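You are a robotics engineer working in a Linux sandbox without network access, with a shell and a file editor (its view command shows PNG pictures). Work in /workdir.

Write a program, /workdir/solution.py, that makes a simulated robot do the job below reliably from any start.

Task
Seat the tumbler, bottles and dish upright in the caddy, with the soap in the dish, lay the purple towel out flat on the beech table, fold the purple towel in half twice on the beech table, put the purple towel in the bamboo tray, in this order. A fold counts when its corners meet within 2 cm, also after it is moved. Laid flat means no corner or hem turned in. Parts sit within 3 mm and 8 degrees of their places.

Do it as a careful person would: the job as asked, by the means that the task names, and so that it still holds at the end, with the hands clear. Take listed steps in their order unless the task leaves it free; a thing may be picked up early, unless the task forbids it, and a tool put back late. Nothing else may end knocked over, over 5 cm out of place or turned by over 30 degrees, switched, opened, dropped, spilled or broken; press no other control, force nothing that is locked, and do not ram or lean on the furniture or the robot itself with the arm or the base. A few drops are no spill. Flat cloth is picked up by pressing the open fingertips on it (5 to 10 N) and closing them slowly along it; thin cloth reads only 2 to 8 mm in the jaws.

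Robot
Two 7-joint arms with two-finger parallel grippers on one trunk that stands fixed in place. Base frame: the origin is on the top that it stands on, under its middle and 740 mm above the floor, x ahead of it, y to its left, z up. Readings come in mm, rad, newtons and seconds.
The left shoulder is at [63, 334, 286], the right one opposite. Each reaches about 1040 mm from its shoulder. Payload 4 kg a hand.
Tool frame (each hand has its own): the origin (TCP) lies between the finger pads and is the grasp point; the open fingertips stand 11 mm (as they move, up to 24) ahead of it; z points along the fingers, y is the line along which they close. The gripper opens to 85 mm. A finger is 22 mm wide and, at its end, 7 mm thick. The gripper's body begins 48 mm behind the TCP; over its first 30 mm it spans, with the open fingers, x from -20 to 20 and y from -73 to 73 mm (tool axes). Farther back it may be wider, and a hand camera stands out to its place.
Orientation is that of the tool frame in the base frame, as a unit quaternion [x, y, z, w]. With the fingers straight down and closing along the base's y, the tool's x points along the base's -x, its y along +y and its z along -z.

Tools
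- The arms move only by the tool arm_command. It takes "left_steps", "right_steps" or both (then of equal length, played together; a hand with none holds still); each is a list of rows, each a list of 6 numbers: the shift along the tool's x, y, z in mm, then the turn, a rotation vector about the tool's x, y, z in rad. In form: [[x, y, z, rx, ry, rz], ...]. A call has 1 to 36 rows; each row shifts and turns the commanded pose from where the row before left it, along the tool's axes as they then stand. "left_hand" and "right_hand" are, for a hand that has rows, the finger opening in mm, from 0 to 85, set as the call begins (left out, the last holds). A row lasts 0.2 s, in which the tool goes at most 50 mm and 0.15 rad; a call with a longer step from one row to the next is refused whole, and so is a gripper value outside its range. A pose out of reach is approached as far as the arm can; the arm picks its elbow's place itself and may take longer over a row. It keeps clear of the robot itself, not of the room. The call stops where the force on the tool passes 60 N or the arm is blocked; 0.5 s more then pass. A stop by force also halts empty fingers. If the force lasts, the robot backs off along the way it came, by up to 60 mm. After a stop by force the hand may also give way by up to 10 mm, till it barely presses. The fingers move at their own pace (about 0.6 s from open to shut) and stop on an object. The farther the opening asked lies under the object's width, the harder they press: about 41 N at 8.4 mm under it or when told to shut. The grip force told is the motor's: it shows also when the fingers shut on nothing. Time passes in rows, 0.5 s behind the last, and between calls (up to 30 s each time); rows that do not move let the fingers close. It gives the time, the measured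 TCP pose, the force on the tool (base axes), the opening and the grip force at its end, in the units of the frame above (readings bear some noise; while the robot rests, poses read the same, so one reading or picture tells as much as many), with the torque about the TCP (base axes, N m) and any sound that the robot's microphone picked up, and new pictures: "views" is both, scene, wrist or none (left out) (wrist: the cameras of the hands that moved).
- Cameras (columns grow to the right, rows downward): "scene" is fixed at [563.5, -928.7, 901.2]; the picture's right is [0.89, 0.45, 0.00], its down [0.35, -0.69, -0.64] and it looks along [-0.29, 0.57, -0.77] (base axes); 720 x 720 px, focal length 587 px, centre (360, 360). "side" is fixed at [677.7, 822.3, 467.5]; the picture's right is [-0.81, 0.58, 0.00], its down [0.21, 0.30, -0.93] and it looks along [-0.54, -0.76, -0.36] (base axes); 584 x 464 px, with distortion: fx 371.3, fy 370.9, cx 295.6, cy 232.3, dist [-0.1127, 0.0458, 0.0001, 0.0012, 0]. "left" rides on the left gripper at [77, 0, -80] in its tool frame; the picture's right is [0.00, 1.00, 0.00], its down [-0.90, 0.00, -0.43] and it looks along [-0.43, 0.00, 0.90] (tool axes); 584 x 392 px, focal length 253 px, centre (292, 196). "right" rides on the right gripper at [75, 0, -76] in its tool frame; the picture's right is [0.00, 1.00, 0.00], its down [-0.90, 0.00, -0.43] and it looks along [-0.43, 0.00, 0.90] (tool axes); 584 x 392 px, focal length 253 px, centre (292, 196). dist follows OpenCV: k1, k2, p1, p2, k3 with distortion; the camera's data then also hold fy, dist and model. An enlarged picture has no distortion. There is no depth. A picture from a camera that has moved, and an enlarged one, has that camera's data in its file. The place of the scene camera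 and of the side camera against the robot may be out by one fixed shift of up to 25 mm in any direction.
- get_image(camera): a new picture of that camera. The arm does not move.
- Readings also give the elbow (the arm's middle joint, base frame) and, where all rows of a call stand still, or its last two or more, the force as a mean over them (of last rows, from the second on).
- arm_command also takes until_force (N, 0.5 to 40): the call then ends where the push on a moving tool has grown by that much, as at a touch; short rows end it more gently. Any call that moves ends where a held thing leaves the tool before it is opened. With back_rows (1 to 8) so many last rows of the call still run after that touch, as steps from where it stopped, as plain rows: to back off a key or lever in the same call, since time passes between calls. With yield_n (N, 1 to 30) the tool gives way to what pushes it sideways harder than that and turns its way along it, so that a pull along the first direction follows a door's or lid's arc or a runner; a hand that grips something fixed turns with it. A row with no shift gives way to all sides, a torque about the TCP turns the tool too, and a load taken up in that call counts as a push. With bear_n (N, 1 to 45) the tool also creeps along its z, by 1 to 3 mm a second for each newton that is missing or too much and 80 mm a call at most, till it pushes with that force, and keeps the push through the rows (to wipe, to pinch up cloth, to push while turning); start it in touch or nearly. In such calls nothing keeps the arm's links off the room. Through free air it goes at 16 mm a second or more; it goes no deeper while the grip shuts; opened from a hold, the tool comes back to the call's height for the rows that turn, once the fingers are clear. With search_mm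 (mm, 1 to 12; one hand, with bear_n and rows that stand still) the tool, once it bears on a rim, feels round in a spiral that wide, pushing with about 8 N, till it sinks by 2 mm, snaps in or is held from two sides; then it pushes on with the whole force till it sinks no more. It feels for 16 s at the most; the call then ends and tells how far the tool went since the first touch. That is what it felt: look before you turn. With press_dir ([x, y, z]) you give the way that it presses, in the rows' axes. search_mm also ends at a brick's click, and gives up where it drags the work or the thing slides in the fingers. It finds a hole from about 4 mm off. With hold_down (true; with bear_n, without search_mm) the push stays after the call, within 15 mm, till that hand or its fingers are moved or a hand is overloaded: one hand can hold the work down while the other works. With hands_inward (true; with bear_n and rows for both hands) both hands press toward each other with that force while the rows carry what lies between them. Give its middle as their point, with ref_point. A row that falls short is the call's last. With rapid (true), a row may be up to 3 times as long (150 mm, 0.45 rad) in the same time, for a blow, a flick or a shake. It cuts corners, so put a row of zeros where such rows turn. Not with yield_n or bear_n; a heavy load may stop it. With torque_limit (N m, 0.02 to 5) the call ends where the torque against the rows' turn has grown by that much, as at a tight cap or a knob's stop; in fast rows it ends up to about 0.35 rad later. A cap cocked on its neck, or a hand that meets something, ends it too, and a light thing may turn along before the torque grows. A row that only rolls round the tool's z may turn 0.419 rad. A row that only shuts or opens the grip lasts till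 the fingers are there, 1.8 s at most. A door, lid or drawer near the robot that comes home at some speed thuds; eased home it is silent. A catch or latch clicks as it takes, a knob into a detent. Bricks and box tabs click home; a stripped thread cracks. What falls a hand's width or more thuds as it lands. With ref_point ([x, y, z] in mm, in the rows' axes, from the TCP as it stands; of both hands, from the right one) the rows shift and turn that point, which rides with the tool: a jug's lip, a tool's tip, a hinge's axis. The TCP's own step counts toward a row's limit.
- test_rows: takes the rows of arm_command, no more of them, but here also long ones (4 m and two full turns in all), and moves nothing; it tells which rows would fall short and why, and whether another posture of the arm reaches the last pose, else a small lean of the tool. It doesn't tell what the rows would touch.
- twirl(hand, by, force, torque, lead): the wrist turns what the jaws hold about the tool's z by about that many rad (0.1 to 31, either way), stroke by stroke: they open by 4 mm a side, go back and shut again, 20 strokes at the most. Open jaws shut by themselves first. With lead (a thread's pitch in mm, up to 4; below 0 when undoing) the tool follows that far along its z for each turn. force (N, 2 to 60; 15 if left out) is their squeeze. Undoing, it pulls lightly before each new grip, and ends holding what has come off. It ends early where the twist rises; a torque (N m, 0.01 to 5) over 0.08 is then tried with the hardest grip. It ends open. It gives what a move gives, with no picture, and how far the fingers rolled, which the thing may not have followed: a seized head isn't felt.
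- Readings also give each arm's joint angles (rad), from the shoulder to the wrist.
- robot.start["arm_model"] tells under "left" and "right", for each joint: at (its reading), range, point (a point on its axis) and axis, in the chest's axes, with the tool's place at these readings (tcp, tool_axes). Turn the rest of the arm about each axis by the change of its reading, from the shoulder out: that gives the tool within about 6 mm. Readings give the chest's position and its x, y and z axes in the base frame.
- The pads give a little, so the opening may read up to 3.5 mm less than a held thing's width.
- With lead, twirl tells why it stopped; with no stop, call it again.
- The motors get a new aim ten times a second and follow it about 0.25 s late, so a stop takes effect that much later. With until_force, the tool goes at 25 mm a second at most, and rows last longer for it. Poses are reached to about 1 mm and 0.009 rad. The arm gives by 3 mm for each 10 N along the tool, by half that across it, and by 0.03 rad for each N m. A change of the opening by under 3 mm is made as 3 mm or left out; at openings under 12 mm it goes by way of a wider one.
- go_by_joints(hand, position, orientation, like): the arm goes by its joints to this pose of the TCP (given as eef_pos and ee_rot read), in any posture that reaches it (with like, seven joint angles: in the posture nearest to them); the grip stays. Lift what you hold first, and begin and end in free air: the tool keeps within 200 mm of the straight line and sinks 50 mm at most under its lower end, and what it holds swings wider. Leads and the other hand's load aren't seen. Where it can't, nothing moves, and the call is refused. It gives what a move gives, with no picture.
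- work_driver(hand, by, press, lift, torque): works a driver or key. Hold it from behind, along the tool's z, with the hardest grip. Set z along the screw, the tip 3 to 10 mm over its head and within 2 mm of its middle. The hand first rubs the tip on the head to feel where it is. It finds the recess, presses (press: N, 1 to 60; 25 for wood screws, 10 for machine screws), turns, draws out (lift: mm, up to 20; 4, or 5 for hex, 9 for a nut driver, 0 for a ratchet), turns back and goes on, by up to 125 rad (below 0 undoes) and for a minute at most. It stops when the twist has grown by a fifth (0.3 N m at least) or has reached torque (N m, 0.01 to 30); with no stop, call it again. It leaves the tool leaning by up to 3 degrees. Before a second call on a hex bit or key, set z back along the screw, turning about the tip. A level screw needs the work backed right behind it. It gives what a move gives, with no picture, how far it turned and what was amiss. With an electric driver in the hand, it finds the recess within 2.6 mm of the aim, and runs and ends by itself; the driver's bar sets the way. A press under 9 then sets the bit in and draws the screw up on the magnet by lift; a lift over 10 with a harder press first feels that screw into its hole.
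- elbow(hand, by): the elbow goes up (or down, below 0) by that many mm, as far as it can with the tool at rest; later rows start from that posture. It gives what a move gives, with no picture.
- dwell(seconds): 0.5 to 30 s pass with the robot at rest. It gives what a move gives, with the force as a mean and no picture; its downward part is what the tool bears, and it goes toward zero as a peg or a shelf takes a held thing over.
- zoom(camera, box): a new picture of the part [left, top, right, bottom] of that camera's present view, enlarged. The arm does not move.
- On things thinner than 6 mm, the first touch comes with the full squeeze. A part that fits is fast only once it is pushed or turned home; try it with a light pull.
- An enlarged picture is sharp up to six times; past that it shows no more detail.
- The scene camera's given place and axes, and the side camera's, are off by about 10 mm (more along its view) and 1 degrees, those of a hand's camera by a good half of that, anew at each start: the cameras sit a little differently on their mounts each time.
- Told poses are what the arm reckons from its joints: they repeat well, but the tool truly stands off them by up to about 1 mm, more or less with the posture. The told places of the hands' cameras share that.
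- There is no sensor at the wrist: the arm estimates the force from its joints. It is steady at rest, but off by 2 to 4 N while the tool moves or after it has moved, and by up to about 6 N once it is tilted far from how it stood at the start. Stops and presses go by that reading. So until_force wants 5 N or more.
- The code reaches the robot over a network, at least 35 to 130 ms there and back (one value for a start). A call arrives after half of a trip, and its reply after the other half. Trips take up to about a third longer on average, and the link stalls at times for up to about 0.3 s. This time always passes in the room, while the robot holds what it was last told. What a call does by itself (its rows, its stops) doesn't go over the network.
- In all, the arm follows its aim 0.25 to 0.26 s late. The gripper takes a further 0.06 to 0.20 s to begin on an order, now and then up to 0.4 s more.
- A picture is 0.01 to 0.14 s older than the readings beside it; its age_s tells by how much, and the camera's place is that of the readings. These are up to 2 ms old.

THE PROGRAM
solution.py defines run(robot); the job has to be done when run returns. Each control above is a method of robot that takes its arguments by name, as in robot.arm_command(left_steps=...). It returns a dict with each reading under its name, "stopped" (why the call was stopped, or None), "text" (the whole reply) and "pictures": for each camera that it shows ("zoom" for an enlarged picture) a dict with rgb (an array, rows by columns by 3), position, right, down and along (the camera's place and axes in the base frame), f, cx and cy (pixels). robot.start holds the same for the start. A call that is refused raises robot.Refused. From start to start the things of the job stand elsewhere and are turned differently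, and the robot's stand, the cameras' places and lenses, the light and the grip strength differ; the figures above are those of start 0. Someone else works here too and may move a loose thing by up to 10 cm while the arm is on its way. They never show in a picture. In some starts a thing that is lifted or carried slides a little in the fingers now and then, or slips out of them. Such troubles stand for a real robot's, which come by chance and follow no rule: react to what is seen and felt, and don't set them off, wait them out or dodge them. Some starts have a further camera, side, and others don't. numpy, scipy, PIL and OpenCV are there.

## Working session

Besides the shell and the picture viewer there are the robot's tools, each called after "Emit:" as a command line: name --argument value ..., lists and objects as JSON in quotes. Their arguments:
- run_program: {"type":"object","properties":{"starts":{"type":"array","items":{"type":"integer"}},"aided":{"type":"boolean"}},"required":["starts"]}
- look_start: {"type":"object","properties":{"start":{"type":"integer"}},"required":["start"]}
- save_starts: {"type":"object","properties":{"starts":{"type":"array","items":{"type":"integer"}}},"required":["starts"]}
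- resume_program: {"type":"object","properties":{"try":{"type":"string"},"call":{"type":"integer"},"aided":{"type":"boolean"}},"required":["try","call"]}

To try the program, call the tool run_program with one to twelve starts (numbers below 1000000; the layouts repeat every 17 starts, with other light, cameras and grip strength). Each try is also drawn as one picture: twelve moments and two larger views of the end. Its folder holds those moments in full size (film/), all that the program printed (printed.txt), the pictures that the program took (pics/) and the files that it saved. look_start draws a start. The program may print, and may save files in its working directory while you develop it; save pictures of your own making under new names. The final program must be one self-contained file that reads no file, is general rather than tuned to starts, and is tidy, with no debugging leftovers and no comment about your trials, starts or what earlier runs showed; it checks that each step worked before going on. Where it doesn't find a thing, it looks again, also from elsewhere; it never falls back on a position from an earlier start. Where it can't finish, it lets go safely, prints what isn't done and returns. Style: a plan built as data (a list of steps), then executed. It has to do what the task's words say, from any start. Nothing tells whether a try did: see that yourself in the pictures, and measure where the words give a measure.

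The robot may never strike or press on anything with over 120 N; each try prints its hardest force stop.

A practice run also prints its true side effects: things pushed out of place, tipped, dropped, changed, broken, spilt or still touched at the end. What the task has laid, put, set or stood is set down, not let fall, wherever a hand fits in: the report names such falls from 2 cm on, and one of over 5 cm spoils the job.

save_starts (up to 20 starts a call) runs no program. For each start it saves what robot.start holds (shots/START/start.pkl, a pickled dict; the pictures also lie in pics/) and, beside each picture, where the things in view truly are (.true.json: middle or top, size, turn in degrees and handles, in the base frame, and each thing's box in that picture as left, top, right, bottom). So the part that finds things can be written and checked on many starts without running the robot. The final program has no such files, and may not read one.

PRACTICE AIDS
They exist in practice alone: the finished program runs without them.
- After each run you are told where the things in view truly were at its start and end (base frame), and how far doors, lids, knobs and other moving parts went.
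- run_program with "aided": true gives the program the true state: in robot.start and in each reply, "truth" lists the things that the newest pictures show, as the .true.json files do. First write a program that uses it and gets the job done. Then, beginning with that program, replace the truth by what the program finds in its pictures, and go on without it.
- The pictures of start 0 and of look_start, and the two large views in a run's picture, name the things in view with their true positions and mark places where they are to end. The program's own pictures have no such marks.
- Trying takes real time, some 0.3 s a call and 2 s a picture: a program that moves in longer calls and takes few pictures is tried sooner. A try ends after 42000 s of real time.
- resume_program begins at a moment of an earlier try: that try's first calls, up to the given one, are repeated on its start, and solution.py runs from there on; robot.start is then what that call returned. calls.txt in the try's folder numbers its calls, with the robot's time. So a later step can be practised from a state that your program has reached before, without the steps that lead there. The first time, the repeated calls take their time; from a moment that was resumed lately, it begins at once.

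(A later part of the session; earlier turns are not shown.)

```bash
cd /workdir; sed -n 280,442p dev/p3_towel.py
```

```text
    def park_both(self):
        self.arms.move({hand: self.park(hand) for hand in HANDS})
        for hand in HANDS:
            self.arms.straighten(hand)

    def is_parked(self):
        return all(length(self.arms.position(hand) - self.park(hand).position) < 30 for hand in HANDS)

    def survey(self):
        """The view that shows most of the towel, taken with the hands empty."""
        arms, spot, outlines = self.arms, self.spot, []
        spares = [(430, self.high), (430, self.low), (200, self.middle), (330, self.middle)]
        for yaw, height in ((270, 370), (180, 420), (270, 440), (180, 440), (270, 440)):
            hand = LEFT if spot[1] > self.high - 100 else RIGHT
            arms.move({hand: arms.reachable(hand, (*(spot - 20 * direction(yaw)), height), yaw), OTHER[hand]: self.park(OTHER[hand])},
                      openings={hand: WIDE_OPEN})
            try:
                outlines.append(Outline(arms.view(hand)))
            except Trouble:
                spares.append(spares.pop(0))
                spot = spares[-1]
                continue
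            if outlines[-1].seen.all() or len(outlines) == 3:
                break
            spot = np.clip(outlines[-1].middle, (220, self.low), (480, self.high + 100))
        if not outlines:
            raise Trouble('the towel was not found')
        return max(outlines, key=lambda outline: (outline.seen.all(), outline.area)).view

    def outline(self, height=CLOTH):
        self.view = self.view or self.survey()
        return Outline(self.view, height)

    def expect(self, x, y):
        """Notes that the towel is about to be moved to there."""
        self.spot, self.view = (x, y), None

    def is_free(self, point, margin):
        return self.low + margin < point[1] < self.high - margin and 60 + margin < point[0] < TABLE_FRONT - margin

    def within_tray(self, points, margin):
        return np.all(np.abs((points - self.tray.position[:2]) @ self.tray.axes[:2, :2]) < TRAY_INSIDE / 2 - margin)

    # ---- holding

    def holds(self, hand):
        return 0.9 < self.arms.opening(hand) < 45

    def carry(self, paths, step=35., **options):
        self.arms.move(paths, step=step, **options)
        if not all(self.holds(hand) for hand in paths):
            raise Trouble('the cloth slipped out')

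    def pinch(self, paths, opening=PINCH_OPENING, force=PINCH_FORCE):
        """Brings the open fingertips down along the paths, presses them on the cloth and shuts them."""
        arms = self.arms
        for extra in (0, 4, 7):
            arms.move(paths, openings={hand: opening + extra for hand in paths})
            arms.grip({hand: opening + extra for hand in paths}, rows=2, bear_n=force + extra)
            for share in STAGES[0]:
                arms.grip({hand: share * opening for hand in paths}, bear_n=force + extra)
            paths = {hand: [arms.shifted(hand, 20 * UP), path[-1]] for hand, path in paths.items()
                     if not (arms.opening(hand) > 3.2 and self.holds(hand))}
            if not paths:
                return
        raise Trouble('the jaws caught no cloth')

    def release(self, hands, opening=WIDE_OPEN, follow=(0., 0.)):
        """Lets go, moving by `follow` as the fingers open and keeping the lower finger off the table, and rises."""
        arms = self.arms
        arms.move({hand: arms.shifted(hand, (*follow, opening / 2 * abs(arms.axes(hand)[2, 1]))) for hand in hands},
                  step=10, rest=2, openings={hand: opening for hand in hands})
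        self.rise(hands)

    def rise(self, hands):
        self.arms.move({hand: [self.arms.shifted(hand, 70 * UP), self.arms.in_the_open(hand, 260)] for hand in hands})

    def withdraw(self, hands):
        """Opens and parks some hands one by one; a hand that is hemmed in waits for the other."""
        arms = self.arms
        for hand in 2 * sorted(hands, key=lambda h: -arms.position(h)[2]):
            with suppress(Trouble):
                arms.move({hand: offset(arms.pose(hand), max(0, 200 - arms.position(hand)[2]) * UP)}, openings={hand: WIDE_OPEN})
                arms.move({hand: self.park(hand)})

    def put_down(self):
        """Lowers whatever cloth the hands hold onto the lane, lets go and takes the hands away."""
        arms, self.view = self.arms, None
        holding = [hand for hand in HANDS if self.holds(hand)]
        if holding and max(arms.position(hand)[2] for hand in holding) > 90:
            self.withdraw(set(HANDS) - set(holding))
            aside = min(130, length(arms.position(LEFT) - arms.position(RIGHT)) / 2) * (len(holding) - 1)
            self.expect(370, self.middle)
            with suppress(Trouble):
                arms.move({hand: [arms.reachable(hand, (370, self.middle + aside * SIDE[hand], z), 180 + 90 * SIDE[hand] * (aside > 0))
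                                  for z in (420, 70)] for hand in holding}, step=35)
        if holding:
            arms.grip({hand: 60 for hand in holding})
        self.withdraw(HANDS)

    # ---- from a heap to a towel folded along its diagonal

    def hang_from(self, outline):
        """One hand pinches the towel at one end, another at each try, and holds it up. Returns that hand."""
        arms = self.arms
        spots = {index: outline.points[index] + 40 * outline.inward(index) for index in range(0, len(outline.points), 3)}
        free = [index for index, spot in spots.items() if self.is_free(spot, 40) or self.within_tray(spot, 48)]
        if not free:
            raise Trouble('no part of the towel lies free')
        index = max(free, key=lambda i: outline.points[i] @ direction(137 * (self.hangs - 1)))
        hand = LEFT if length(spots[index] - SHOULDER[LEFT][:2]) < 690 else RIGHT
        yaw = easier_yaw(hand, spots[index], bearing(outline.inward(index)))
        floor = TRAY_FLOOR * self.within_tray(spots[index], 0)
        self.park_both()
        self.pinch({hand: [arms.reachable(hand, (*spots[index], z + floor), yaw, direction(yaw), ahead=FINGERTIP)
                           for z in (180, 60, 12)]})
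        self.carry({hand: [arms.at_height(hand, 330), level(hand, (HANG_X, HANG_Y, HANG_HEIGHT), 180)]}, rest=4)
        return hand

    def take_tip(self, hand):
        """Takes the lowest tip of the towel that hangs from the other hand, and returns the distance between the grips."""
        arms, holder, side = self.arms, OTHER[hand], SIDE[hand]

        def sight(shift):
            arms.move({hand: level(hand, (HANG_X + shift, HANG_Y + 190 * side, TIP_HEIGHT + 55), 0)},
                      openings={hand: WIDE_OPEN}, rest=1)
            view = arms.view(hand)
            return view.origin, tip_ray(view, 270)

        for swing in (0, 0, 35, 35, -35, -35):
            if swing:
                self.carry({holder: level(holder, arms.position(holder), 180, swing=swing)}, rest=8)
            origin, ray = sight(0)
            rise = TIP_HEIGHT - origin[2] - ray[2] * (HANG_Y - origin[1]) / ray[1]
            lift = np.clip(arms.position(holder)[2] + (max(rise, -130) if rise < 25 else rise + 30), 470, HANG_HEIGHT + 40)
            self.carry({holder: level(holder, (HANG_X, HANG_Y, lift), 180, swing=swing)}, rest=2)
            if rise < -130 and lift > 470:
                continue
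            tip, miss = meeting_point(*map(np.array, zip(sight(-80), sight(80))))
            if miss > 12 or length(tip - (HANG_X, HANG_Y, TIP_HEIGHT)) > 150 or tip[2] < 200:
                continue
            arms.move({hand: [level(hand, tip + (0, back * side, 0), 0) for back in (110, 50, -5)]}, step=30)
            arms.grip({hand: 0})
            if self.holds(hand):
                return length(arms.position(hand) - arms.position(holder))
        raise Trouble('the hanging tip was not caught')

    def hand_over(self, hand, distance):
        """Both hands hold the towel: this one takes it up, and the other lets go."""
        arms, other, aside = self.arms, OTHER[hand], max(60., 0.25 * distance)
        self.carry({hand: [level(hand, (HANG_X, HANG_Y + aside * SIDE[hand], 520), 90),
                           level(hand, (HANG_X, HANG_Y, HANG_HEIGHT), 180)],
                    other: [level(other, (HANG_X, HANG_Y + aside * SIDE[other], 520), 90),
                            level(other, (HANG_X, HANG_Y + 1.6 * aside * SIDE[other], HANG_HEIGHT - 0.65 * distance), 0, 70)]})
        arms.grip({other: WIDE_OPEN})
        arms.move({other: arms.pose(other)._replace(position=arms.position(other) - 50 * arms.axes(other)[:, 2])}, rest=3)

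    def lay_diagonal(self, distance):
        """The hands hold opposite corners: the towel is drawn out and laid down doubled, which bares a short edge."""
        arms, angle = self.arms, 72
        line, ahead = direction(angle), direction(angle - 90)
        yaws = {LEFT: angle + 180, RIGHT: angle + 40}
        end = np.array([400, max(self.low + 80, -260)])
```

```bash
cd /workdir; cat dev/p1_core.py
```

```text
"""Fills the bathroom caddy, then spreads the towel, folds it twice and puts it in the tray.

Lengths are in mm and angles in degrees, in the robot's base frame.
"""
from collections import Counter, namedtuple
from contextlib import suppress
from copy import copy
from functools import partial
from itertools import combinations, product

import cv2
import numpy as np
from scipy import ndimage
from scipy.optimize import least_squares
from scipy.spatial.transform import Rotation

LEFT, RIGHT = 'left', 'right'
HANDS = (LEFT, RIGHT)
OTHER = {LEFT: RIGHT, RIGHT: LEFT}
SIDE = {LEFT: 1, RIGHT: -1}
SHOULDER = {LEFT: np.array([60., 330., 286.]), RIGHT: np.array([60., -330., 286.])}
UPPER_ARM, FOREARM, WRIST_TO_TCP = 420.8, 314.3, 309.5
WIDE_OPEN = 85
TABLE_FRONT = 570.
TOOL_DOWN = np.diag([-1., 1., -1.])
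UP = np.array([0., 0., 1.])
CUBE = np.array(list(product((-1., 1.), repeat=3)))


class Trouble(Exception):
    """A step did not work as it should."""


# ---------------------------------------------------------------- geometry

def wrap(angle):
    return (angle + 180) % 360 - 180


def direction(angle):
    return np.array([np.cos(np.radians(angle)), np.sin(np.radians(angle))])


def bearing(vector):
    return np.degrees(np.arctan2(vector[1], vector[0]))


def length(vector):
    return np.linalg.norm(vector, axis=-1)


def unit(vector):
    return vector / np.maximum(length(vector), 1e-9)[..., None]


def across(vector):
    """The plane vector turned a quarter turn to the left."""
    return np.stack([-vector[..., 1], vector[..., 0]], axis=-1)


def cross(a, b):
    return a[..., 0] * b[..., 1] - a[..., 1] * b[..., 0]


def turn(vector):
    return Rotation.from_rotvec(vector, degrees=True).as_matrix()


def tool_axes(yaw, lean=(0., 0.)):
    return turn([lean[1], -lean[0], 0]) @ turn([0, 0, yaw]) @ TOOL_DOWN


class Pose(namedtuple('Pose', 'position yaw lean', defaults=[(0., 0.)])):
    """A tool pose. The hand camera looks the way of `yaw`; the fingers point down,
    tipped toward the plane vector `lean` by that vector's length in degrees."""

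    @property
    def axes(self):
        return tool_axes(self.yaw, self.lean)


def offset(pose, shift):
    return pose._replace(position=pose.position + shift)


def pose_of(position, axes):
    lean = np.degrees(np.arccos(np.clip(-axes[2, 2], -1, 1))) * direction(bearing(axes[:, 2]))
    upright = turn([lean[1], -lean[0], 0]).T @ axes
    return Pose(np.array(position, float), bearing(-upright[:, 0]), lean)


def finger_reach(opening):
    """How far the fingertips stand ahead of the TCP."""
    return np.sqrt(3266 - (opening / 2 - 5.5) ** 2) - 32.9


def heading(hand, position):
    return bearing(np.asarray(position[:2]) - SHOULDER[hand][:2])


def wrist_twist(hand, position, yaw):
    """About the last joint's angle; the joint cannot pass half a turn."""
    return wrap(yaw - heading(hand, position) - 180)


def between(hand, first, last, count):
    """Evenly spaced poses from one to another, with the wrist turning the way that it can."""
    ends = [[*p.position, heading(hand, p.position) + 180 + wrist_twist(hand, p.position, p.yaw), *p.lean] for p in (first, last)]
    return [Pose(q[:3], q[3], q[4:]) for q in np.linspace(*ends, count)]


def easier_yaw(hand, position, yaw):
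    """Of the two yaws with the same closing line, the one that twists the wrist less."""
    return min((yaw, yaw + 180), key=lambda y: abs(wrist_twist(hand, position, y)))


def elbow_and_wrist(hand, position, axes):
    """Where these joints are with the elbow up."""
    wrist = position - WRIST_TO_TCP * axes[:, 2] - SHOULDER[hand]
    span = np.clip(length(wrist), 110, 734)
    slope = (np.arctan2(length(wrist[:2]), wrist[2])
             - np.arccos((UPPER_ARM ** 2 + span ** 2 - FOREARM ** 2) / (2 * UPPER_ARM * span)))
    return SHOULDER[hand] + UPPER_ARM * np.r_[np.sin(slope) * unit(wrist[:2]), np.cos(slope)], SHOULDER[hand] + wrist


def last_joint(hand, pose):
    """The last joint's angle, also for a leaning tool."""
    elbow, wrist = elbow_and_wrist(hand, pose.position, pose.axes)
    return bearing((wrist - elbow) @ pose.axes)


def reach_margin(hand, position, axes):
    """Positive where the arm takes this pose with ease and its elbow stays over the table."""
    elbow, wrist = elbow_and_wrist(hand, position, axes)
    span, radius = length(wrist - SHOULDER[hand]), length((wrist - SHOULDER[hand])[:2])
    bend = np.degrees(np.arccos(np.clip(unit(wrist - elbow) @ axes[:, 2], -1, 1)))
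    return min(span - 265, 705 - span, 3 * (110 - bend), elbow[0] + 80, radius - 70)


def balls(start, end, radius):
    """A rod as a row of balls (x, y, z, radius)."""
    count = int(length(np.subtract(end, start)) / radius) + 2
    return np.column_stack([np.linspace(start, end, count), np.full(count, float(radius))])


def gap(these, those):
    return np.min(length(these[:, None, :3] - those[:, :3]) - these[:, None, 3] - those[:, 3])


HAND_BODY = np.vstack([
    balls((0, 0, -310), (0, 0, -115), 46),      # wrist
    balls((0, -50, -70), (0, 50, -70), 22),     # knuckles
    balls((-45, 0, -85), (-45, 0, -115), 20),   # cable box
    balls((45, 0, -110), (80, 0, -88), 19),     # camera
    balls((62, -32, -152), (62, 32, -152), 24)])
HAND_SHAPE = np.vstack([HAND_BODY, balls((0, 0, -50), (0, 0, 10), 16)])
TRUNK_SHAPE = np.vstack([
    balls((0, 0, 0), (0, 0, 900), 18), balls((0, 0, 0), (0, 0, 30), 46), balls((-90, 0, 108), (45, 0, 108), 26),
    *[balls(shoulder * (1, 1, 0), shoulder, 52) for shoulder in SHOULDER.values()]])


def hand_shape(position, axes):
    return np.column_stack([position + HAND_SHAPE[:, :3] @ axes.T, HAND_SHAPE[:, 3]])


def arm_shape(hand, position, axes):
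    elbow, wrist = elbow_and_wrist(hand, position, axes)
    return np.vstack([balls(SHOULDER[hand], elbow, 50), balls(elbow, wrist, 46), hand_shape(position, axes)])


def arms_gap(poses):
    return gap(*(arm_shape(hand, poses[hand].position, poses[hand].axes) for hand in HANDS))


# ---------------------------------------------------------------- the arms

class Arms:
    """Motion and readings."""

    def __init__(self, robot):
        self.robot = robot
        self.state = dict(robot.start)
        self.lenses = {hand: self._lens(hand) for hand in HANDS}
        self.table_colour = {hand: np.zeros(3) for hand in HANDS}
        self.obstacles = TRUNK_SHAPE

    def call(self, name, **arguments):
        try:
            reply = getattr(self.robot, name)(**arguments)
        except self.robot.Refused as refusal:
            raise Trouble(f'{name} was refused: {refusal}') from refusal
        self.state.update(reply)
        return reply

    def position(self, hand):
        return np.array(self.state[f'{hand}_eef_pos'], float)

    def axes(self, hand):
        return Rotation.from_quat(self.state[f'{hand}_ee_rot']).as_matrix()

    def pose(self, hand):
        return pose_of(self.position(hand), self.axes(hand))

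    def poses(self):
        return {hand: self.pose(hand) for hand in HANDS}

    def opening(self, hand):
        return self.state[f'{hand}_opening']

    def force(self, hand):
        return np.array(self.state[f'{hand}_contact_force'], float)

    def reachable(self, hand, point, yaw, along=None, lean=(0., 0.), ahead=0.):
        """The pose with the point so far ahead of the TCP, and the least further lean (along a line) that it needs."""
        lines = [direction(heading(hand, point)), direction(0)] if along is None else [along]
        for tip, line in product(sorted(range(-45, 76, 3), key=abs), lines):
            axes = tool_axes(yaw, lean + tip * line)
            position = np.asarray(point, float) - ahead * axes[:, 2]
            if reach_margin(hand, position, axes) > 0 and gap(hand_shape(position, axes), self.obstacles) > 10:
                return Pose(position, yaw, lean + tip * line)
        raise Trouble(f'the {hand} hand cannot reach {np.round(point)}')

    def shifted(self, hand, shift):
        pose = self.pose(hand)
        return self.reachable(hand, pose.position + shift, pose.yaw, lean=pose.lean)

    def at_height(self, hand, height):
        pose = self.pose(hand)
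        return self.reachable(hand, (*pose.position[:2], height), pose.yaw)

    def in_the_open(self, hand, height):
        """The pose at this height over the hand, brought out from between the arms' bases and off the other hand."""
        x, _, z = self.position(hand)
        return self.shifted(hand, (max(250 - x, 0), 60 * SIDE[hand] * (arms_gap(self.poses()) < 80), height - z))

    def _waypoints(self, hand, poses):
        """The present pose and the given ones as vectors, each yaw wound into the wrist's range."""
        here = self.pose(hand)
        joint = -SIDE[hand] * np.degrees(self.state[f'{hand}_joint angles'][6])
        twists = [joint + wrap(wrist_twist(hand, here.position, here.yaw) - joint)]
        for previous, pose in zip([here] + poses, poses):
            twist = wrist_twist(hand, pose.position, pose.yaw)
            if abs(wrap(pose.yaw - previous.yaw)) < 1:
                twist = twists[-1] + wrap(twist - twists[-1])
            twists.append(twist)
        return np.array([[*pose.position, heading(hand, pose.position) + 180 + twist, *pose.lean]
                         for pose, twist in zip([here] + poses, twists)])

    def _check_way(self, tracks):
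        """Refuses a move that would bring a hand against an obstacle, or the arms against each other."""
        gaps = []
        for moment in zip(*tracks.values()):
            poses = self.poses() | dict(zip(tracks, moment))
            gaps.append([arms_gap(poses)] + [gap(hand_shape(p.position, p.axes), self.obstacles) for p in moment])
        if np.any(np.min(gaps, axis=0) < np.minimum(gaps[0], 0) - 2):
            raise Trouble('the way is not clear')

    def raise_elbow(self, hand):
        """Brings an elbow that has wandered back to where the clearance checks take it to be."""
        elbow, _ = elbow_and_wrist(hand, self.position(hand), self.axes(hand))
        if length(elbow - self.state[f'{hand}_elbow']) > 90:
            self.call('elbow', hand=hand, by=float(elbow[2] - self.state[f'{hand}_elbow'][2] + 10))

    def move(self, paths, step=45., swing=8., openings=None, rest=0, **options):
        """Takes each hand through its poses. Returns whether a touch that was asked for ended the move."""
        paths = {hand: path if isinstance(path, list) else [path] for hand, path in paths.items()}
        points = {hand: self._waypoints(hand, path) for hand, path in paths.items()}
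        legs = np.array([np.diff(p, axis=0) for p in points.values()])
        counts = np.ceil(np.maximum(length(legs[..., :3]) / step, 1.03 * length(legs[..., 3:]) / swing).max(axis=0))
        times = np.concatenate([[0]] + [i + np.arange(1, n + 1) / n for i, n in enumerate(np.maximum(counts, 1))])
        tracks, rows = {}, {}
        for hand, p in points.items():
            line = np.array([np.interp(times, np.arange(len(p)), column) for column in p.T]).T
            track = tracks[hand] = [Pose(q[:3], q[3], q[4:]) for q in line]
            rows[hand] = [[*(a.axes.T @ (b.position - a.position)), *Rotation.from_matrix(a.axes.T @ b.axes).as_rotvec()]
                          for a, b in zip(track, track[1:])] + [[0.] * 6] * rest
        self._check_way(tracks)
        options.update({f'{hand}_hand': float(np.clip(width, 0, WIDE_OPEN)) for hand, width in (openings or {}).items()})
        for first in range(0, len(times) - 1 + rest, 36):
            part = {f'{hand}_steps': np.array(r[first:first + 36]).tolist() for hand, r in rows.items()}
            stopped = self.call('arm_command', **part, **options)['stopped']
            if stopped and 'until_force' in options and 'left the tool' not in stopped:
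                return True
            if stopped:
                raise Trouble(stopped)
        for hand, p in points.items():
            if length(self.position(hand) - p[-1, :3]) > 20:
                raise Trouble(f'the {hand} hand fell short of {np.round(p[-1, :3])}')
            if p[-1, 2] > 200:
                self.raise_elbow(hand)
        return False

    def straighten(self, hand):
        """Brings an arm that hangs free back into its usual posture if its joints have wandered from that."""
        joints, here = np.array(self.state[f'{hand}_joint angles']), self.pose(hand)
        flipped = joints[5] < 0 or abs(joints[4]) > 2.2
        if flipped:
            here = Pose(np.r_[here.position[:2], max(here.position[2], 320.)], heading(hand, here.position) + 180)
            joints[4:] = 0., 1.5, 0.
        if flipped or abs(joints[2]) > 0.85:
            elbow, wrist = elbow_and_wrist(hand, here.position, here.axes)
            upper, fore = unit(elbow - SHOULDER[hand]), unit(wrist - elbow)
            facing = heading(hand, wrist)
            joints[:4] = -SIDE[hand] * np.radians(facing), np.arcsin(upper[:2] @ direction(facing)), 0., np.arccos(upper @ fore)
            self.call('go_by_joints', hand=hand, position=here.position.tolist(),
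                      orientation=Rotation.from_matrix(here.axes).as_quat().tolist(), like=joints.tolist())

    def grip(self, openings, rows=1, **options):
        for hand, width in openings.items():
            options.update({f'{hand}_hand': float(np.clip(width, 0, WIDE_OPEN)), f'{hand}_steps': [[0.] * 6] * rows})
        return self.call('arm_command', **options)

    def view(self, hand, points=None):
        """A picture from a hand's camera, enlarged to the given points if there are any."""
        if points is None:
            picture = self.call('get_image', camera=hand)['pictures'][hand]
        else:
            lens = self.lenses[hand]
            pixels = np.clip(lens.pixel((points - self.position(hand)) @ self.axes(hand)), 0, lens.size)
            half = lens.size / 2 * np.clip(np.max((np.ptp(pixels, axis=0) + 16) / lens.size), 0.2, 1)
            middle = np.clip((pixels.min(axis=0) + pixels.max(axis=0)) / 2, half, lens.size - half)
            box = np.round(np.r_[middle - half, middle + half]).astype(int).tolist()
            picture = self.call('zoom', camera=hand, box=box)['pictures']['zoom']
        return View(picture, self.axes(hand), self.lenses[hand].fix, self.table_colour[hand])

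    def _lens(self, hand):
        """The first view of a hand's camera, put into the tool's frame."""
        picture, axes = dict(self.state['pictures'][hand]), self.axes(hand)
        picture['position'] = picture['position'] - self.position(hand)
        picture.update({key: np.dot(picture[key], axes) for key in ('position', 'right', 'down', 'along')})
        return View(picture, np.eye(3), np.zeros(6))

    def calibrate(self, centres):
        """Turns each hand about its camera, and finds from the views how the camera sits on its mount."""
        views = {hand: [] for hand in centres}
        for hand in centres:
            self.straighten(hand)
        for spin, tip in ((-85, 0), (0, 20), (0, -20), (85, 0)):
            poses = {}
            for hand, centre in centres.items():
                yaw = heading(hand, centre) + 180 + SIDE[hand] * spin
                lean = tip * across(direction(yaw)) - 8 * direction(yaw)
                poses[hand] = Pose(centre - tool_axes(yaw, lean) @ self.lenses[hand].origin, yaw, lean)
            self.move(poses, openings={hand: WIDE_OPEN for hand in centres}, rest=1)
            for hand in centres:
                views[hand].append(self.view(hand))
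        for hand, centre in centres.items():
            self.lenses[hand].refit(align(views[hand], centre[:2]))
            self.table_colour[hand] = table_colour(views[hand], centre[:2])

    def is_calibrated(self):
        return all(0 < length(lens.fix[:3]) < 40 and length(lens.fix[3:]) < 4 for lens in self.lenses.values())

    def lift_clear(self):
        for hand in HANDS:
            with suppress(Trouble):
                self.move({hand: offset(self.pose(hand), max(0, 300 - self.position(hand)[2]) * UP)})


# ---------------------------------------------------------------- pictures

class View:
    """A picture with its camera; `fix` is the camera's shift and turn on its mount."""

    def __init__(self, picture, mount, fix, table=(0., 0., 0.)):
        self.table_colour, self._tinted = table, {}
        self.rgb = np.asarray(picture['rgb'])
        self.focal = float(picture['f'])
        self.centre = np.array([picture['cx'], picture['cy']], float) - 0.5
        self.size = np.array(self.rgb.shape[1::-1])
        self.mount = mount
        self.hidden = np.zeros(self.rgb.shape[:2], np.uint8)
        self.told_origin = np.array(picture['position'], float)
        told = np.array([picture['right'], picture['down'], picture['along']], float).T
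        self.told_axes = Rotation.from_matrix(told).as_matrix()
        self.refit(fix)

    def refit(self, fix):
        self.fix = fix
        self.origin = self.told_origin + self.mount @ fix[:3]
        self.axes = turn(self.mount @ fix[3:]) @ self.told_axes

    def pixel(self, points):
        local = (np.asarray(points) - self.origin) @ self.axes
        return self.centre + self.focal * local[..., :2] / np.maximum(local[..., 2:], 1.)

    def ray(self, pixels):
        flat = (np.asarray(pixels, float) - self.centre) / self.focal
        return unit(flat @ self.axes[:, :2].T + self.axes[:, 2])

    def on_plane(self, pixels, height):
        ray = self.ray(pixels)
        return self.origin + ray * ((height - self.origin[2]) / np.minimum(ray[..., 2], -0.05))[..., None]

    def logs(self, blur=0.8):
        """The logarithms of red, green and blue."""
        return np.moveaxis(np.log(cv2.GaussianBlur(self.rgb.astype(np.float32), (0, 0), blur) + 8), 2, 0)

    def tinted(self, tint):
        """The weighted sum of the colours' logarithms, less that of the table."""
        if tuple(tint) not in self._tinted:
            self._tinted[tuple(tint)] = np.float32(np.tensordot(tint, self.logs(), 1) - np.dot(tint, self.table_colour))
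        return self._tinted[tuple(tint)]

    def without(self, shapes):
        """This view, less what lies behind some convex shapes, each given by its points."""
        view = copy(self)
        view.hidden = self.hidden.copy()
        for points in shapes:
            cv2.fillConvexPoly(view.hidden, cv2.convexHull(np.int32(np.clip(self.pixel(points), -9999, 9999))), 1)
        return view

    def clear(self, pixels, margin=3):
        """Which pixels lie in the picture and are not hidden, as by the camera's own open fingers."""
        column, row = np.moveaxis(np.clip(pixels, 0, self.size - 1).astype(int), -1, 0)
        inside = np.all((pixels >= margin) & (pixels < self.size - margin), axis=-1) & (self.hidden[row, column] == 0)
        in_tool = self.ray(pixels) @ self.mount
        ahead, aside = -in_tool[..., 0] / in_tool[..., 2], np.abs(in_tool[..., 1] / in_tool[..., 2])
        return inside & (ahead < np.where(aside < 0.36, 1.25, 0.66))


def sample(image, pixels):
    pixels = np.asarray(pixels)
    return ndimage.map_coordinates(image, [pixels[..., 1], pixels[..., 0]], order=1, mode='nearest')


def lifted(points, height):
    """Plane points as points in space at the given height."""
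    points = np.asarray(points, float)
    return np.concatenate([points, np.full(points.shape[:-1] + (1,), float(height))], axis=-1)


def table_colour(views, middle):
    """The logarithms of red, green and blue on the table, which is most of what is bright round a spot."""
    spots = lifted(middle + np.stack(np.meshgrid(*[np.arange(-210, 211, 10)] * 2), axis=-1), 0)
    logs = np.hstack([[sample(log, pixels[view.clear(pixels)]) for log in view.logs()]
                      for view, pixels in ((view, view.pixel(spots)) for view in views)])
    return np.median(logs[:, logs[0] > np.median(logs[0])], axis=1)


def align(views, middle):
    """The camera's shift and turn on its mount that make views from one spot agree; the views take it on."""
    xs, ys = np.arange(middle[0] - 260, TABLE_FRONT + 20, 1.5), middle[1] + np.arange(-260, 260, 1.5)
    grid = lifted(np.stack(np.meshgrid(xs, ys), axis=-1), 8)
    greys = [view.logs(0.6).mean(axis=0) for view in views]
    clear = [ndimage.binary_erosion(view.clear(view.pixel(grid)), iterations=12)[::3, ::3] for view in views]
    usual = np.array([5, 5, 5, 0.5, 0.5, 0.5])

    def mismatch(fix, blur):
        plans = []
        for view, grey in zip(views, greys):
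            view.refit(fix * usual)
            plan = cv2.remap(grey, view.pixel(grid).astype(np.float32), None, cv2.INTER_CUBIC, None, cv2.BORDER_REPLICATE)
            plans.append((cv2.GaussianBlur(plan, (0, 0), blur) - cv2.GaussianBlur(plan, (0, 0), 2.5 * blur))[::3, ::3])
        return np.concatenate([40 * (plans[i] - plans[j])[clear[i] & clear[j]]
                               for i, j in combinations(range(len(views)), 2)] + [fix])

    fix = np.zeros(6)
    for blur in (6, 6, 6, 3, 3, 3, 1.5, 1.5, 1.2, 1.2):
        errors = mismatch(fix, blur)
        slopes = np.column_stack([(mismatch(fix + step, blur) - errors) / 0.1 for step in 0.1 * np.eye(6)])
        weights = 1 / np.sqrt(1 + errors ** 2)
        fix -= np.linalg.lstsq(slopes * weights[:, None], errors * weights, rcond=None)[0]
    for view in views:
        view.refit(fix * usual)
    return fix * usual
```

```bash
cd /workdir; cat dev/p4_plan.py dev/x21.py dev/dbg.py dev/mk.py; cat /tmp/pi.py
```

```text
# ---------------------------------------------------------------- the plan

# A step of the job. `is_done` checks its result, and `recover` frees the hands after trouble. A step that
# `builds_on` the one before needs that one's result to hold when it is tried again.
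Step = namedtuple('Step', 'name act is_done recover tries builds_on', defaults=[False])
SETBACKS = (Trouble, ArithmeticError, LookupError, ValueError, cv2.error)     # the others come of useless pictures
CALIBRATION_SPOTS = {RIGHT: np.array([350., -480., 380.]), LEFT: np.array([380., 60., 380.])}


def make_plan(arms):
    caddy, towel = CaddyWork(arms), TowelWork(arms)
    return [
        Step('calibrate the hand cameras', partial(arms.calibrate, CALIBRATION_SPOTS), arms.is_calibrated, arms.lift_clear, 3),
        Step('find the caddy and its parts', caddy.measure_up, caddy.is_measured, arms.lift_clear, 3),
        *[Step(f'seat part {count} of 6 in the caddy', caddy.seat_next, partial(caddy.has_seated, count), caddy.recover, 6)
          for count in range(1, 7)],
        Step('find the tray', lambda: towel.mark_out(caddy.caddy), towel.has_lane, arms.lift_clear, 3),
        Step('lay the towel out flat', towel.spread, towel.is_flat, towel.put_down, 30),
        Step('fold the towel in half', towel.fold_lengthwise, towel.is_halved, towel.put_down, 8, builds_on=True),
        Step('fold the towel in half again', towel.fold_across, towel.is_quartered, towel.put_down, 8, builds_on=True),
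        Step('put the towel in the tray', towel.put_in, towel.is_in_tray, towel.put_down, 6, builds_on=True),
        Step('free the view of the caddy', towel.park_both, towel.is_parked, arms.lift_clear, 3),
        Step('see that the parts still sit in the caddy', caddy.look_over, partial(caddy.has_seated, 6), caddy.recover, 4),
        Step('take the hands clear', towel.park_both, towel.is_parked, arms.lift_clear, 3)]


def holds(step):
    try:
        return step.is_done()
    except SETBACKS as trouble:
        print(f'Check of "{step.name}": {trouble}')
        return False


def execute(plan):
    """Carries out the steps, each till its check holds. Returns those that could not be done."""
    index, tries = 0, Counter()
    while index < len(plan) and tries[index] < plan[index].tries:
        step = plan[index]
        tries[index] += 1
        try:
            step.act()
        except SETBACKS as trouble:
            print(f'Step "{step.name}": {trouble}')
            NOTE('TROUBLE', trouble)
            with suppress(*SETBACKS):
                step.recover()
        if holds(step):
            index += 1
            continue
        while plan[index].builds_on and not holds(plan[index - 1]):
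            index -= 1
    return plan[index:]


def run(robot):
    arms = Arms(robot)
    undone = execute(make_plan(arms))
    if undone:
        arms.lift_clear()
        print('Not done: ' + '; '.join(step.name for step in undone) + '.')
    else:
        print('The job is done.')

def NOTE(*a):
    log('   #', *a)
    if a[0] == 'TROUBLE' and not isinstance(a[1], Trouble): log(traceback.format_exc())
def scene(arms): arms.call('get_image', camera='scene')
def side(arms):
    try: arms.call('get_image', camera='side')
    except Trouble: pass
def LOOK(arms):
    side(arms)
    if 'fold_lengthwise' in callers(): jaws(arms, 90, 40)
def jaws(arms, r=45, ahead=5):
    for h in HANDS: arms.view(h, arms.position(h) + ahead * arms.axes(h)[:, 2] + CUBE * (r, 15, 25))
_carry = TowelWork.carry
def carry(self, paths, **k):
    _carry(self, paths, **k)
    if {'fold_over', 'put_in'} & set(callers()): side(self.arms)
TowelWork.carry = carry
_tt = TowelWork.take_tip
def take_tip(self, hand):
    d = _tt(self, hand); log('TIP', hand, round(d)); return d
TowelWork.take_tip = take_tip
def named(name):
    f = getattr(TowelWork, name)
    def g(self, *a, **k):
        if callers()[-1] == 'spread': print(name, end=' ')
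        return f(self, *a, **k)
    setattr(TowelWork, name, g)
for n in ('open_up', 'drape', 'draw_back'): named(n)
def gaps(arms):
    c = np.array(own(arms)[0], float); d = lambda i, j: int(round(length(c[i, :2] - c[j, :2])))
    return [d(0, 1), d(2, 3), max(d(0, 2), d(0, 3), d(1, 2), d(1, 3))]
def setup(robot):
    arms = Arms(robot); w = TowelWork(arms); cd = truth(arms, 'caddy')[0]
    return arms, w, Thing(CADDY, np.r_[cd['centre'][:2], 6.], turn((0, 0, cd['yaw'] + 90)))
ORDER = {}
def flatten(w, limit):
    for attempt in range(8):
        if w.arms.state['time'] > limit and w.outline().area < 90000: return False
        try: w.spread()
        except Trouble as t:
            log('TROUBLE', t); print('trouble', str(t)[:50], end=' '); scene(w.arms); w.put_down()
        flat = w.is_flat(); log('RECT', flat, w.outline().rectangle(), int(w.outline().area), own(w.arms))
        if flat: return True
        if w.arms.state['time'] > limit + 130: return False
def folds(w):
    arms = w.arms
    for name, act, check in (('FOLD1', w.fold_lengthwise, w.is_halved), ('FOLD2', w.fold_across, w.is_quartered), ('TRAY', w.put_in, w.is_in_tray)):
        act(); ok = check(); g = gaps(arms); log(name, ok, own(arms), g); print(name, ok, g, end='; ')
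        if max(g[:2]) > 40 or name == 'FOLD2' and g[2] > 45: return
        closeup(w)
def closeup(w):
    arms = w.arms; q = w.outline(12).quadrangle()[0]; hand = LEFT if q[1] > 50 else RIGHT
    arms.move({hand: arms.reachable(hand, (*(q + (30, 20)), 170), 225)}); arms.view(hand, np.r_[q, 10] + CUBE * (55, 55, 10))
STAGED = (0.8, 0.6, 0.4, 0.2, 0)
def true_corners(arms):
    c = np.array([t for t in truth(arms, 'towel') if 'own_corners' in t][0]['own_corners'], float)[:, :2]; m = c.mean(axis=0)
    return c[np.argsort(np.arctan2(*(c - m).T[::-1]))]
def drag(w, front):
    arms = w.arms; c = true_corners(arms); down, back = {}, {}
    for h, (r, f) in ((RIGHT, c[[0, 1]]), (LEFT, c[[3, 2]])):
        start = (f + (-70, 0) if front else r + (130, 0)) - (0, 20 * SIDE[h]); shift = 566 - f[0] + 15 if front else 58 - r[0]
        p = arms.reachable(h, (*(start + (shift, 0)), CLOTH + 4), arms.pose(h).yaw, direction(90), ahead=FINGERTIP); p = offset(p, (-shift, 0, 0))
        down[h] = [arms.shifted(h, 50 * UP), offset(p, 45 * UP), offset(p, 2 * UP)]; back[h] = np.array([shift, 0, 0])
    arms.move(down, openings={h: 70 for h in HANDS}); arms.grip({h: 70 for h in HANDS}, rows=2, bear_n=7)
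    arms.move({h: offset(arms.pose(h), back[h]) for h in HANDS}, step=10, bear_n=7)
    arms.move({h: arms.shifted(h, 45 * UP) for h in HANDS})
def pinch_tests(w, tests):
    arms = w.arms; w.park_both()
    for n, (W, offL, offR, staged) in enumerate(tests):
        c = true_corners(arms); right, left = (c[0] + c[1]) / 2, (c[2] + c[3]) / 2; line = unit(left - right)
        points = np.array([right + 16 * line - offR * across(line), left - 16 * line - offL * across(line)])
        yaws = {LEFT: bearing(line), RIGHT: bearing(line) + 180}
        paths = {h: [arms.reachable(h, (*p, z), yaws[h], line, ahead=FINGERTIP) for z in ((150, 50, 3) if n == 0 else (50, 3))] for h, p in zip((RIGHT, LEFT), points)}
        STAGES[0] = STAGED if staged else (0,)
        w.pinch(paths, W); d = true_corners(arms); jaws(arms)
        res = [(round(float(arms.position(h)[0] - (d[i, 0] + d[j, 0]) / 2), 1), int(d[i, 0] - c[i, 0]), int(c[j, 0] - d[j, 0]), arms.opening(h)) for h, i, j in ((LEFT, 3, 2), (RIGHT, 0, 1))]
        log('PINCH', W, offL, offR, staged, 'len', length(c[[0, 3]] - c[[1, 2]]).round(), res)
        arms.grip({h: 70 for h in HANDS})
        if n < len(tests) - 1: drag(w, n % 2 == 0)
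def variant(w, k):
    global FIRST_FOLD, TIP
    if k == 4: return pinch_tests(w, [(60, 6, 6, 0), (60, 6, 6, 1), (60, -9, 9, 0), (60, -9, 9, 1), (60, 12, -6, 1), (50, 6, -6, 0), (50, -9, 9, 0)])
    if k == 5: return pinch_tests(w, [(80, 0, 0, 0), (80, 6, 6, 0), (80, 6, 6, 1), (80, -9, 9, 0), (80, 12, -6, 0), (70, 6, 6, 0), (70, -9, 9, 0)])
    if k == 1: STAGES[0] = STAGED
    if k == 2: FIRST_FOLD = FIRST_FOLD._replace(inset=28., opening=56, turned_up=66.)
    if k == 3: FIRST_FOLD = FIRST_FOLD._replace(inset=34., opening=80, turned_up=84.); STAGES[0] = STAGED
    folds(w)
def run(robot):
    arms, w, caddy = setup(robot); k = ORDER.get(tuple(int(x) for x in caddy.position[:2]), 0)
    try:
        arms.calibrate(CALIBRATION_SPOTS); w.mark_out(caddy); log('K', k, w.low, w.high, arms.is_calibrated())
        log('FIX', {h: l.fix.tolist() for h, l in arms.lenses.items()}, {h: c.tolist() for h, c in arms.table_colour.items()})
        if not flatten(w, 110): print('not flat'); return
        print('flat at', round(arms.state['time']), own(arms)[1])
        variant(w, k)
    except Exception as t:
        log('TROUBLE', traceback.format_exc()); print('failed', str(t)[:80]); scene(arms)

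# ======== development overlay
import sys, time, pickle, traceback
np.set_printoptions(precision=1, suppress=True, linewidth=200)
LOG = open('log.txt', 'w'); T0 = time.time(); COUNT = [0]
def log(*a): print(*a, file=LOG, flush=True)
def truth(arms, name): return [t for t in arms.state.get('truth') or [] if name in t['name']]
def own(arms):
    t = [t for t in truth(arms, 'towel') if 'own_corners' in t]
    return (np.array(t[0]['own_corners']).astype(int).tolist(), t[0]['lies_open']) if t else ''
def callers():
    f = sys._getframe(2); out = []
    while f and f.f_code.co_name != 'run':
        if f.f_code.co_name not in ('move', 'call', 'grip', 'view', 'carry', '<dictcomp>', '<listcomp>', '<lambda>'): out.append(f.f_code.co_name)
        f = f.f_back
    return out[::-1]
_call = Arms.call
def call(self, name, **k):
    r = _call(self, name, **k); COUNT[0] += 1; who = callers(); self.tag = f"{COUNT[0]:03d}_" + '_'.join(who[-2:])
    if name in ('get_image', 'zoom'):
        p = list(r['pictures'].values())[0]
        pickle.dump(dict(p, camera=k['camera'], fix={h: l.fix for h, l in self.lenses.items()}, colour=self.table_colour, truth=r.get('truth'), last={k: v for k, v in self.state.items() if k not in ('pictures', 'arm_model')}), open(self.tag + '.pkl', 'wb'))
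        cv2.imwrite(self.tag + '.png', p['rgb'][:, :, ::-1]); log(self.tag, 'PIC', k['camera'])
    else:
        hs = [h for h in HANDS if h + '_steps' in k or k.get('hand') == h]
        log(self.tag, f"t{r['time']:.0f}", *[f"{h[0].upper()}{self.position(h).round().astype(int).tolist()}w{self.opening(h):.1f}F{length(self.force(h)):.0f}" for h in hs],
            str(own(self)).replace(' ', '') if SHOW_TOWEL[0] else '', ('STOP ' + r['stopped'][:90]) if r.get('stopped') else '', r.get('sound') or '')
    return r
Arms.call = call
SHOW_TOWEL = [True]
def box(c, s, yaw): return np.array(c[:2]) + np.array([[i * s[0] / 2, j * s[1] / 2] for i in (-1, 1) for j in (-1, 1)]) @ turn([0, 0, yaw])[:2, :2].T
def true_lane(arms):
    c, r = truth(arms, 'caddy')[0], truth(arms, 'tray')[0]
    return box(c['centre'], c['size'], c['yaw'])[:, 1].max(), box(r['top'], (200, 300), r['yaw'])[:, 1].min(), r
# python3 dev/mk.py xNN start... : builds solution.py, with ORDER = variant index by caddy position
import sys,json,glob
src=''.join(open('/workdir/dev/'+f+'.py').read() for f in ('p1_core','p2a_see','p2_caddy','p3_towel','p4_plan','dbg',sys.argv[1]))
O={}
for i,k in enumerate(sys.argv[2:]):
    c=[t for t in json.load(open(glob.glob(f'/workdir/shots/{int(k)%17}/pics/*scene.true.json')[0]))['things'] if 'caddy' in t['name']][0]
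    O[tuple(int(x) for x in c['centre'][:2])]=i
open('/workdir/solution.py','w').write(src.replace('ORDER = {}','ORDER = '+repr(O)))
import sys,re,numpy as np
for run in sys.argv[1:]:
    L=open(run+'/log.txt').read().split('\n'); i=[k for k,l in enumerate(L) if l.startswith('FOLD2')][0]
    get=lambda l: np.array(eval(re.search(r'\(\[\[.*\]\]',l).group(0)[1:]),float)
    c=get(L[i]); order=np.argsort(c[:,2]); 
    a,b=order[:2]; mate={0:1,1:0,2:3,3:2}; order=[a,mate[a]]+[k for k in range(4) if k not in (a,mate[a])]
    f1=get([l for l in L if l.startswith('FOLD1')][0]); order[2:]=sorted(order[2:],key=lambda k:-f1[k,2])
    print('==',run)
    for l in L[i:]:
        if ('pinch' in l or 'put_in' in l and 'find' not in l and 'park' not in l and 'PIC' not in l or l[:4] in('FOLD','TRAY')) and '[[' in l:
            c=get(l)[order]; print(re.sub(r'\(\[\[.*','',l)[:86].ljust(86),'y1',int(c[0,1]),(c[0,1]-c[1:,1]).astype(int),'x',(c[1:,0]-c[0,0]).astype(int),'z',c[:,2].astype(int))
        if l[:4]=='TRAY': break
```

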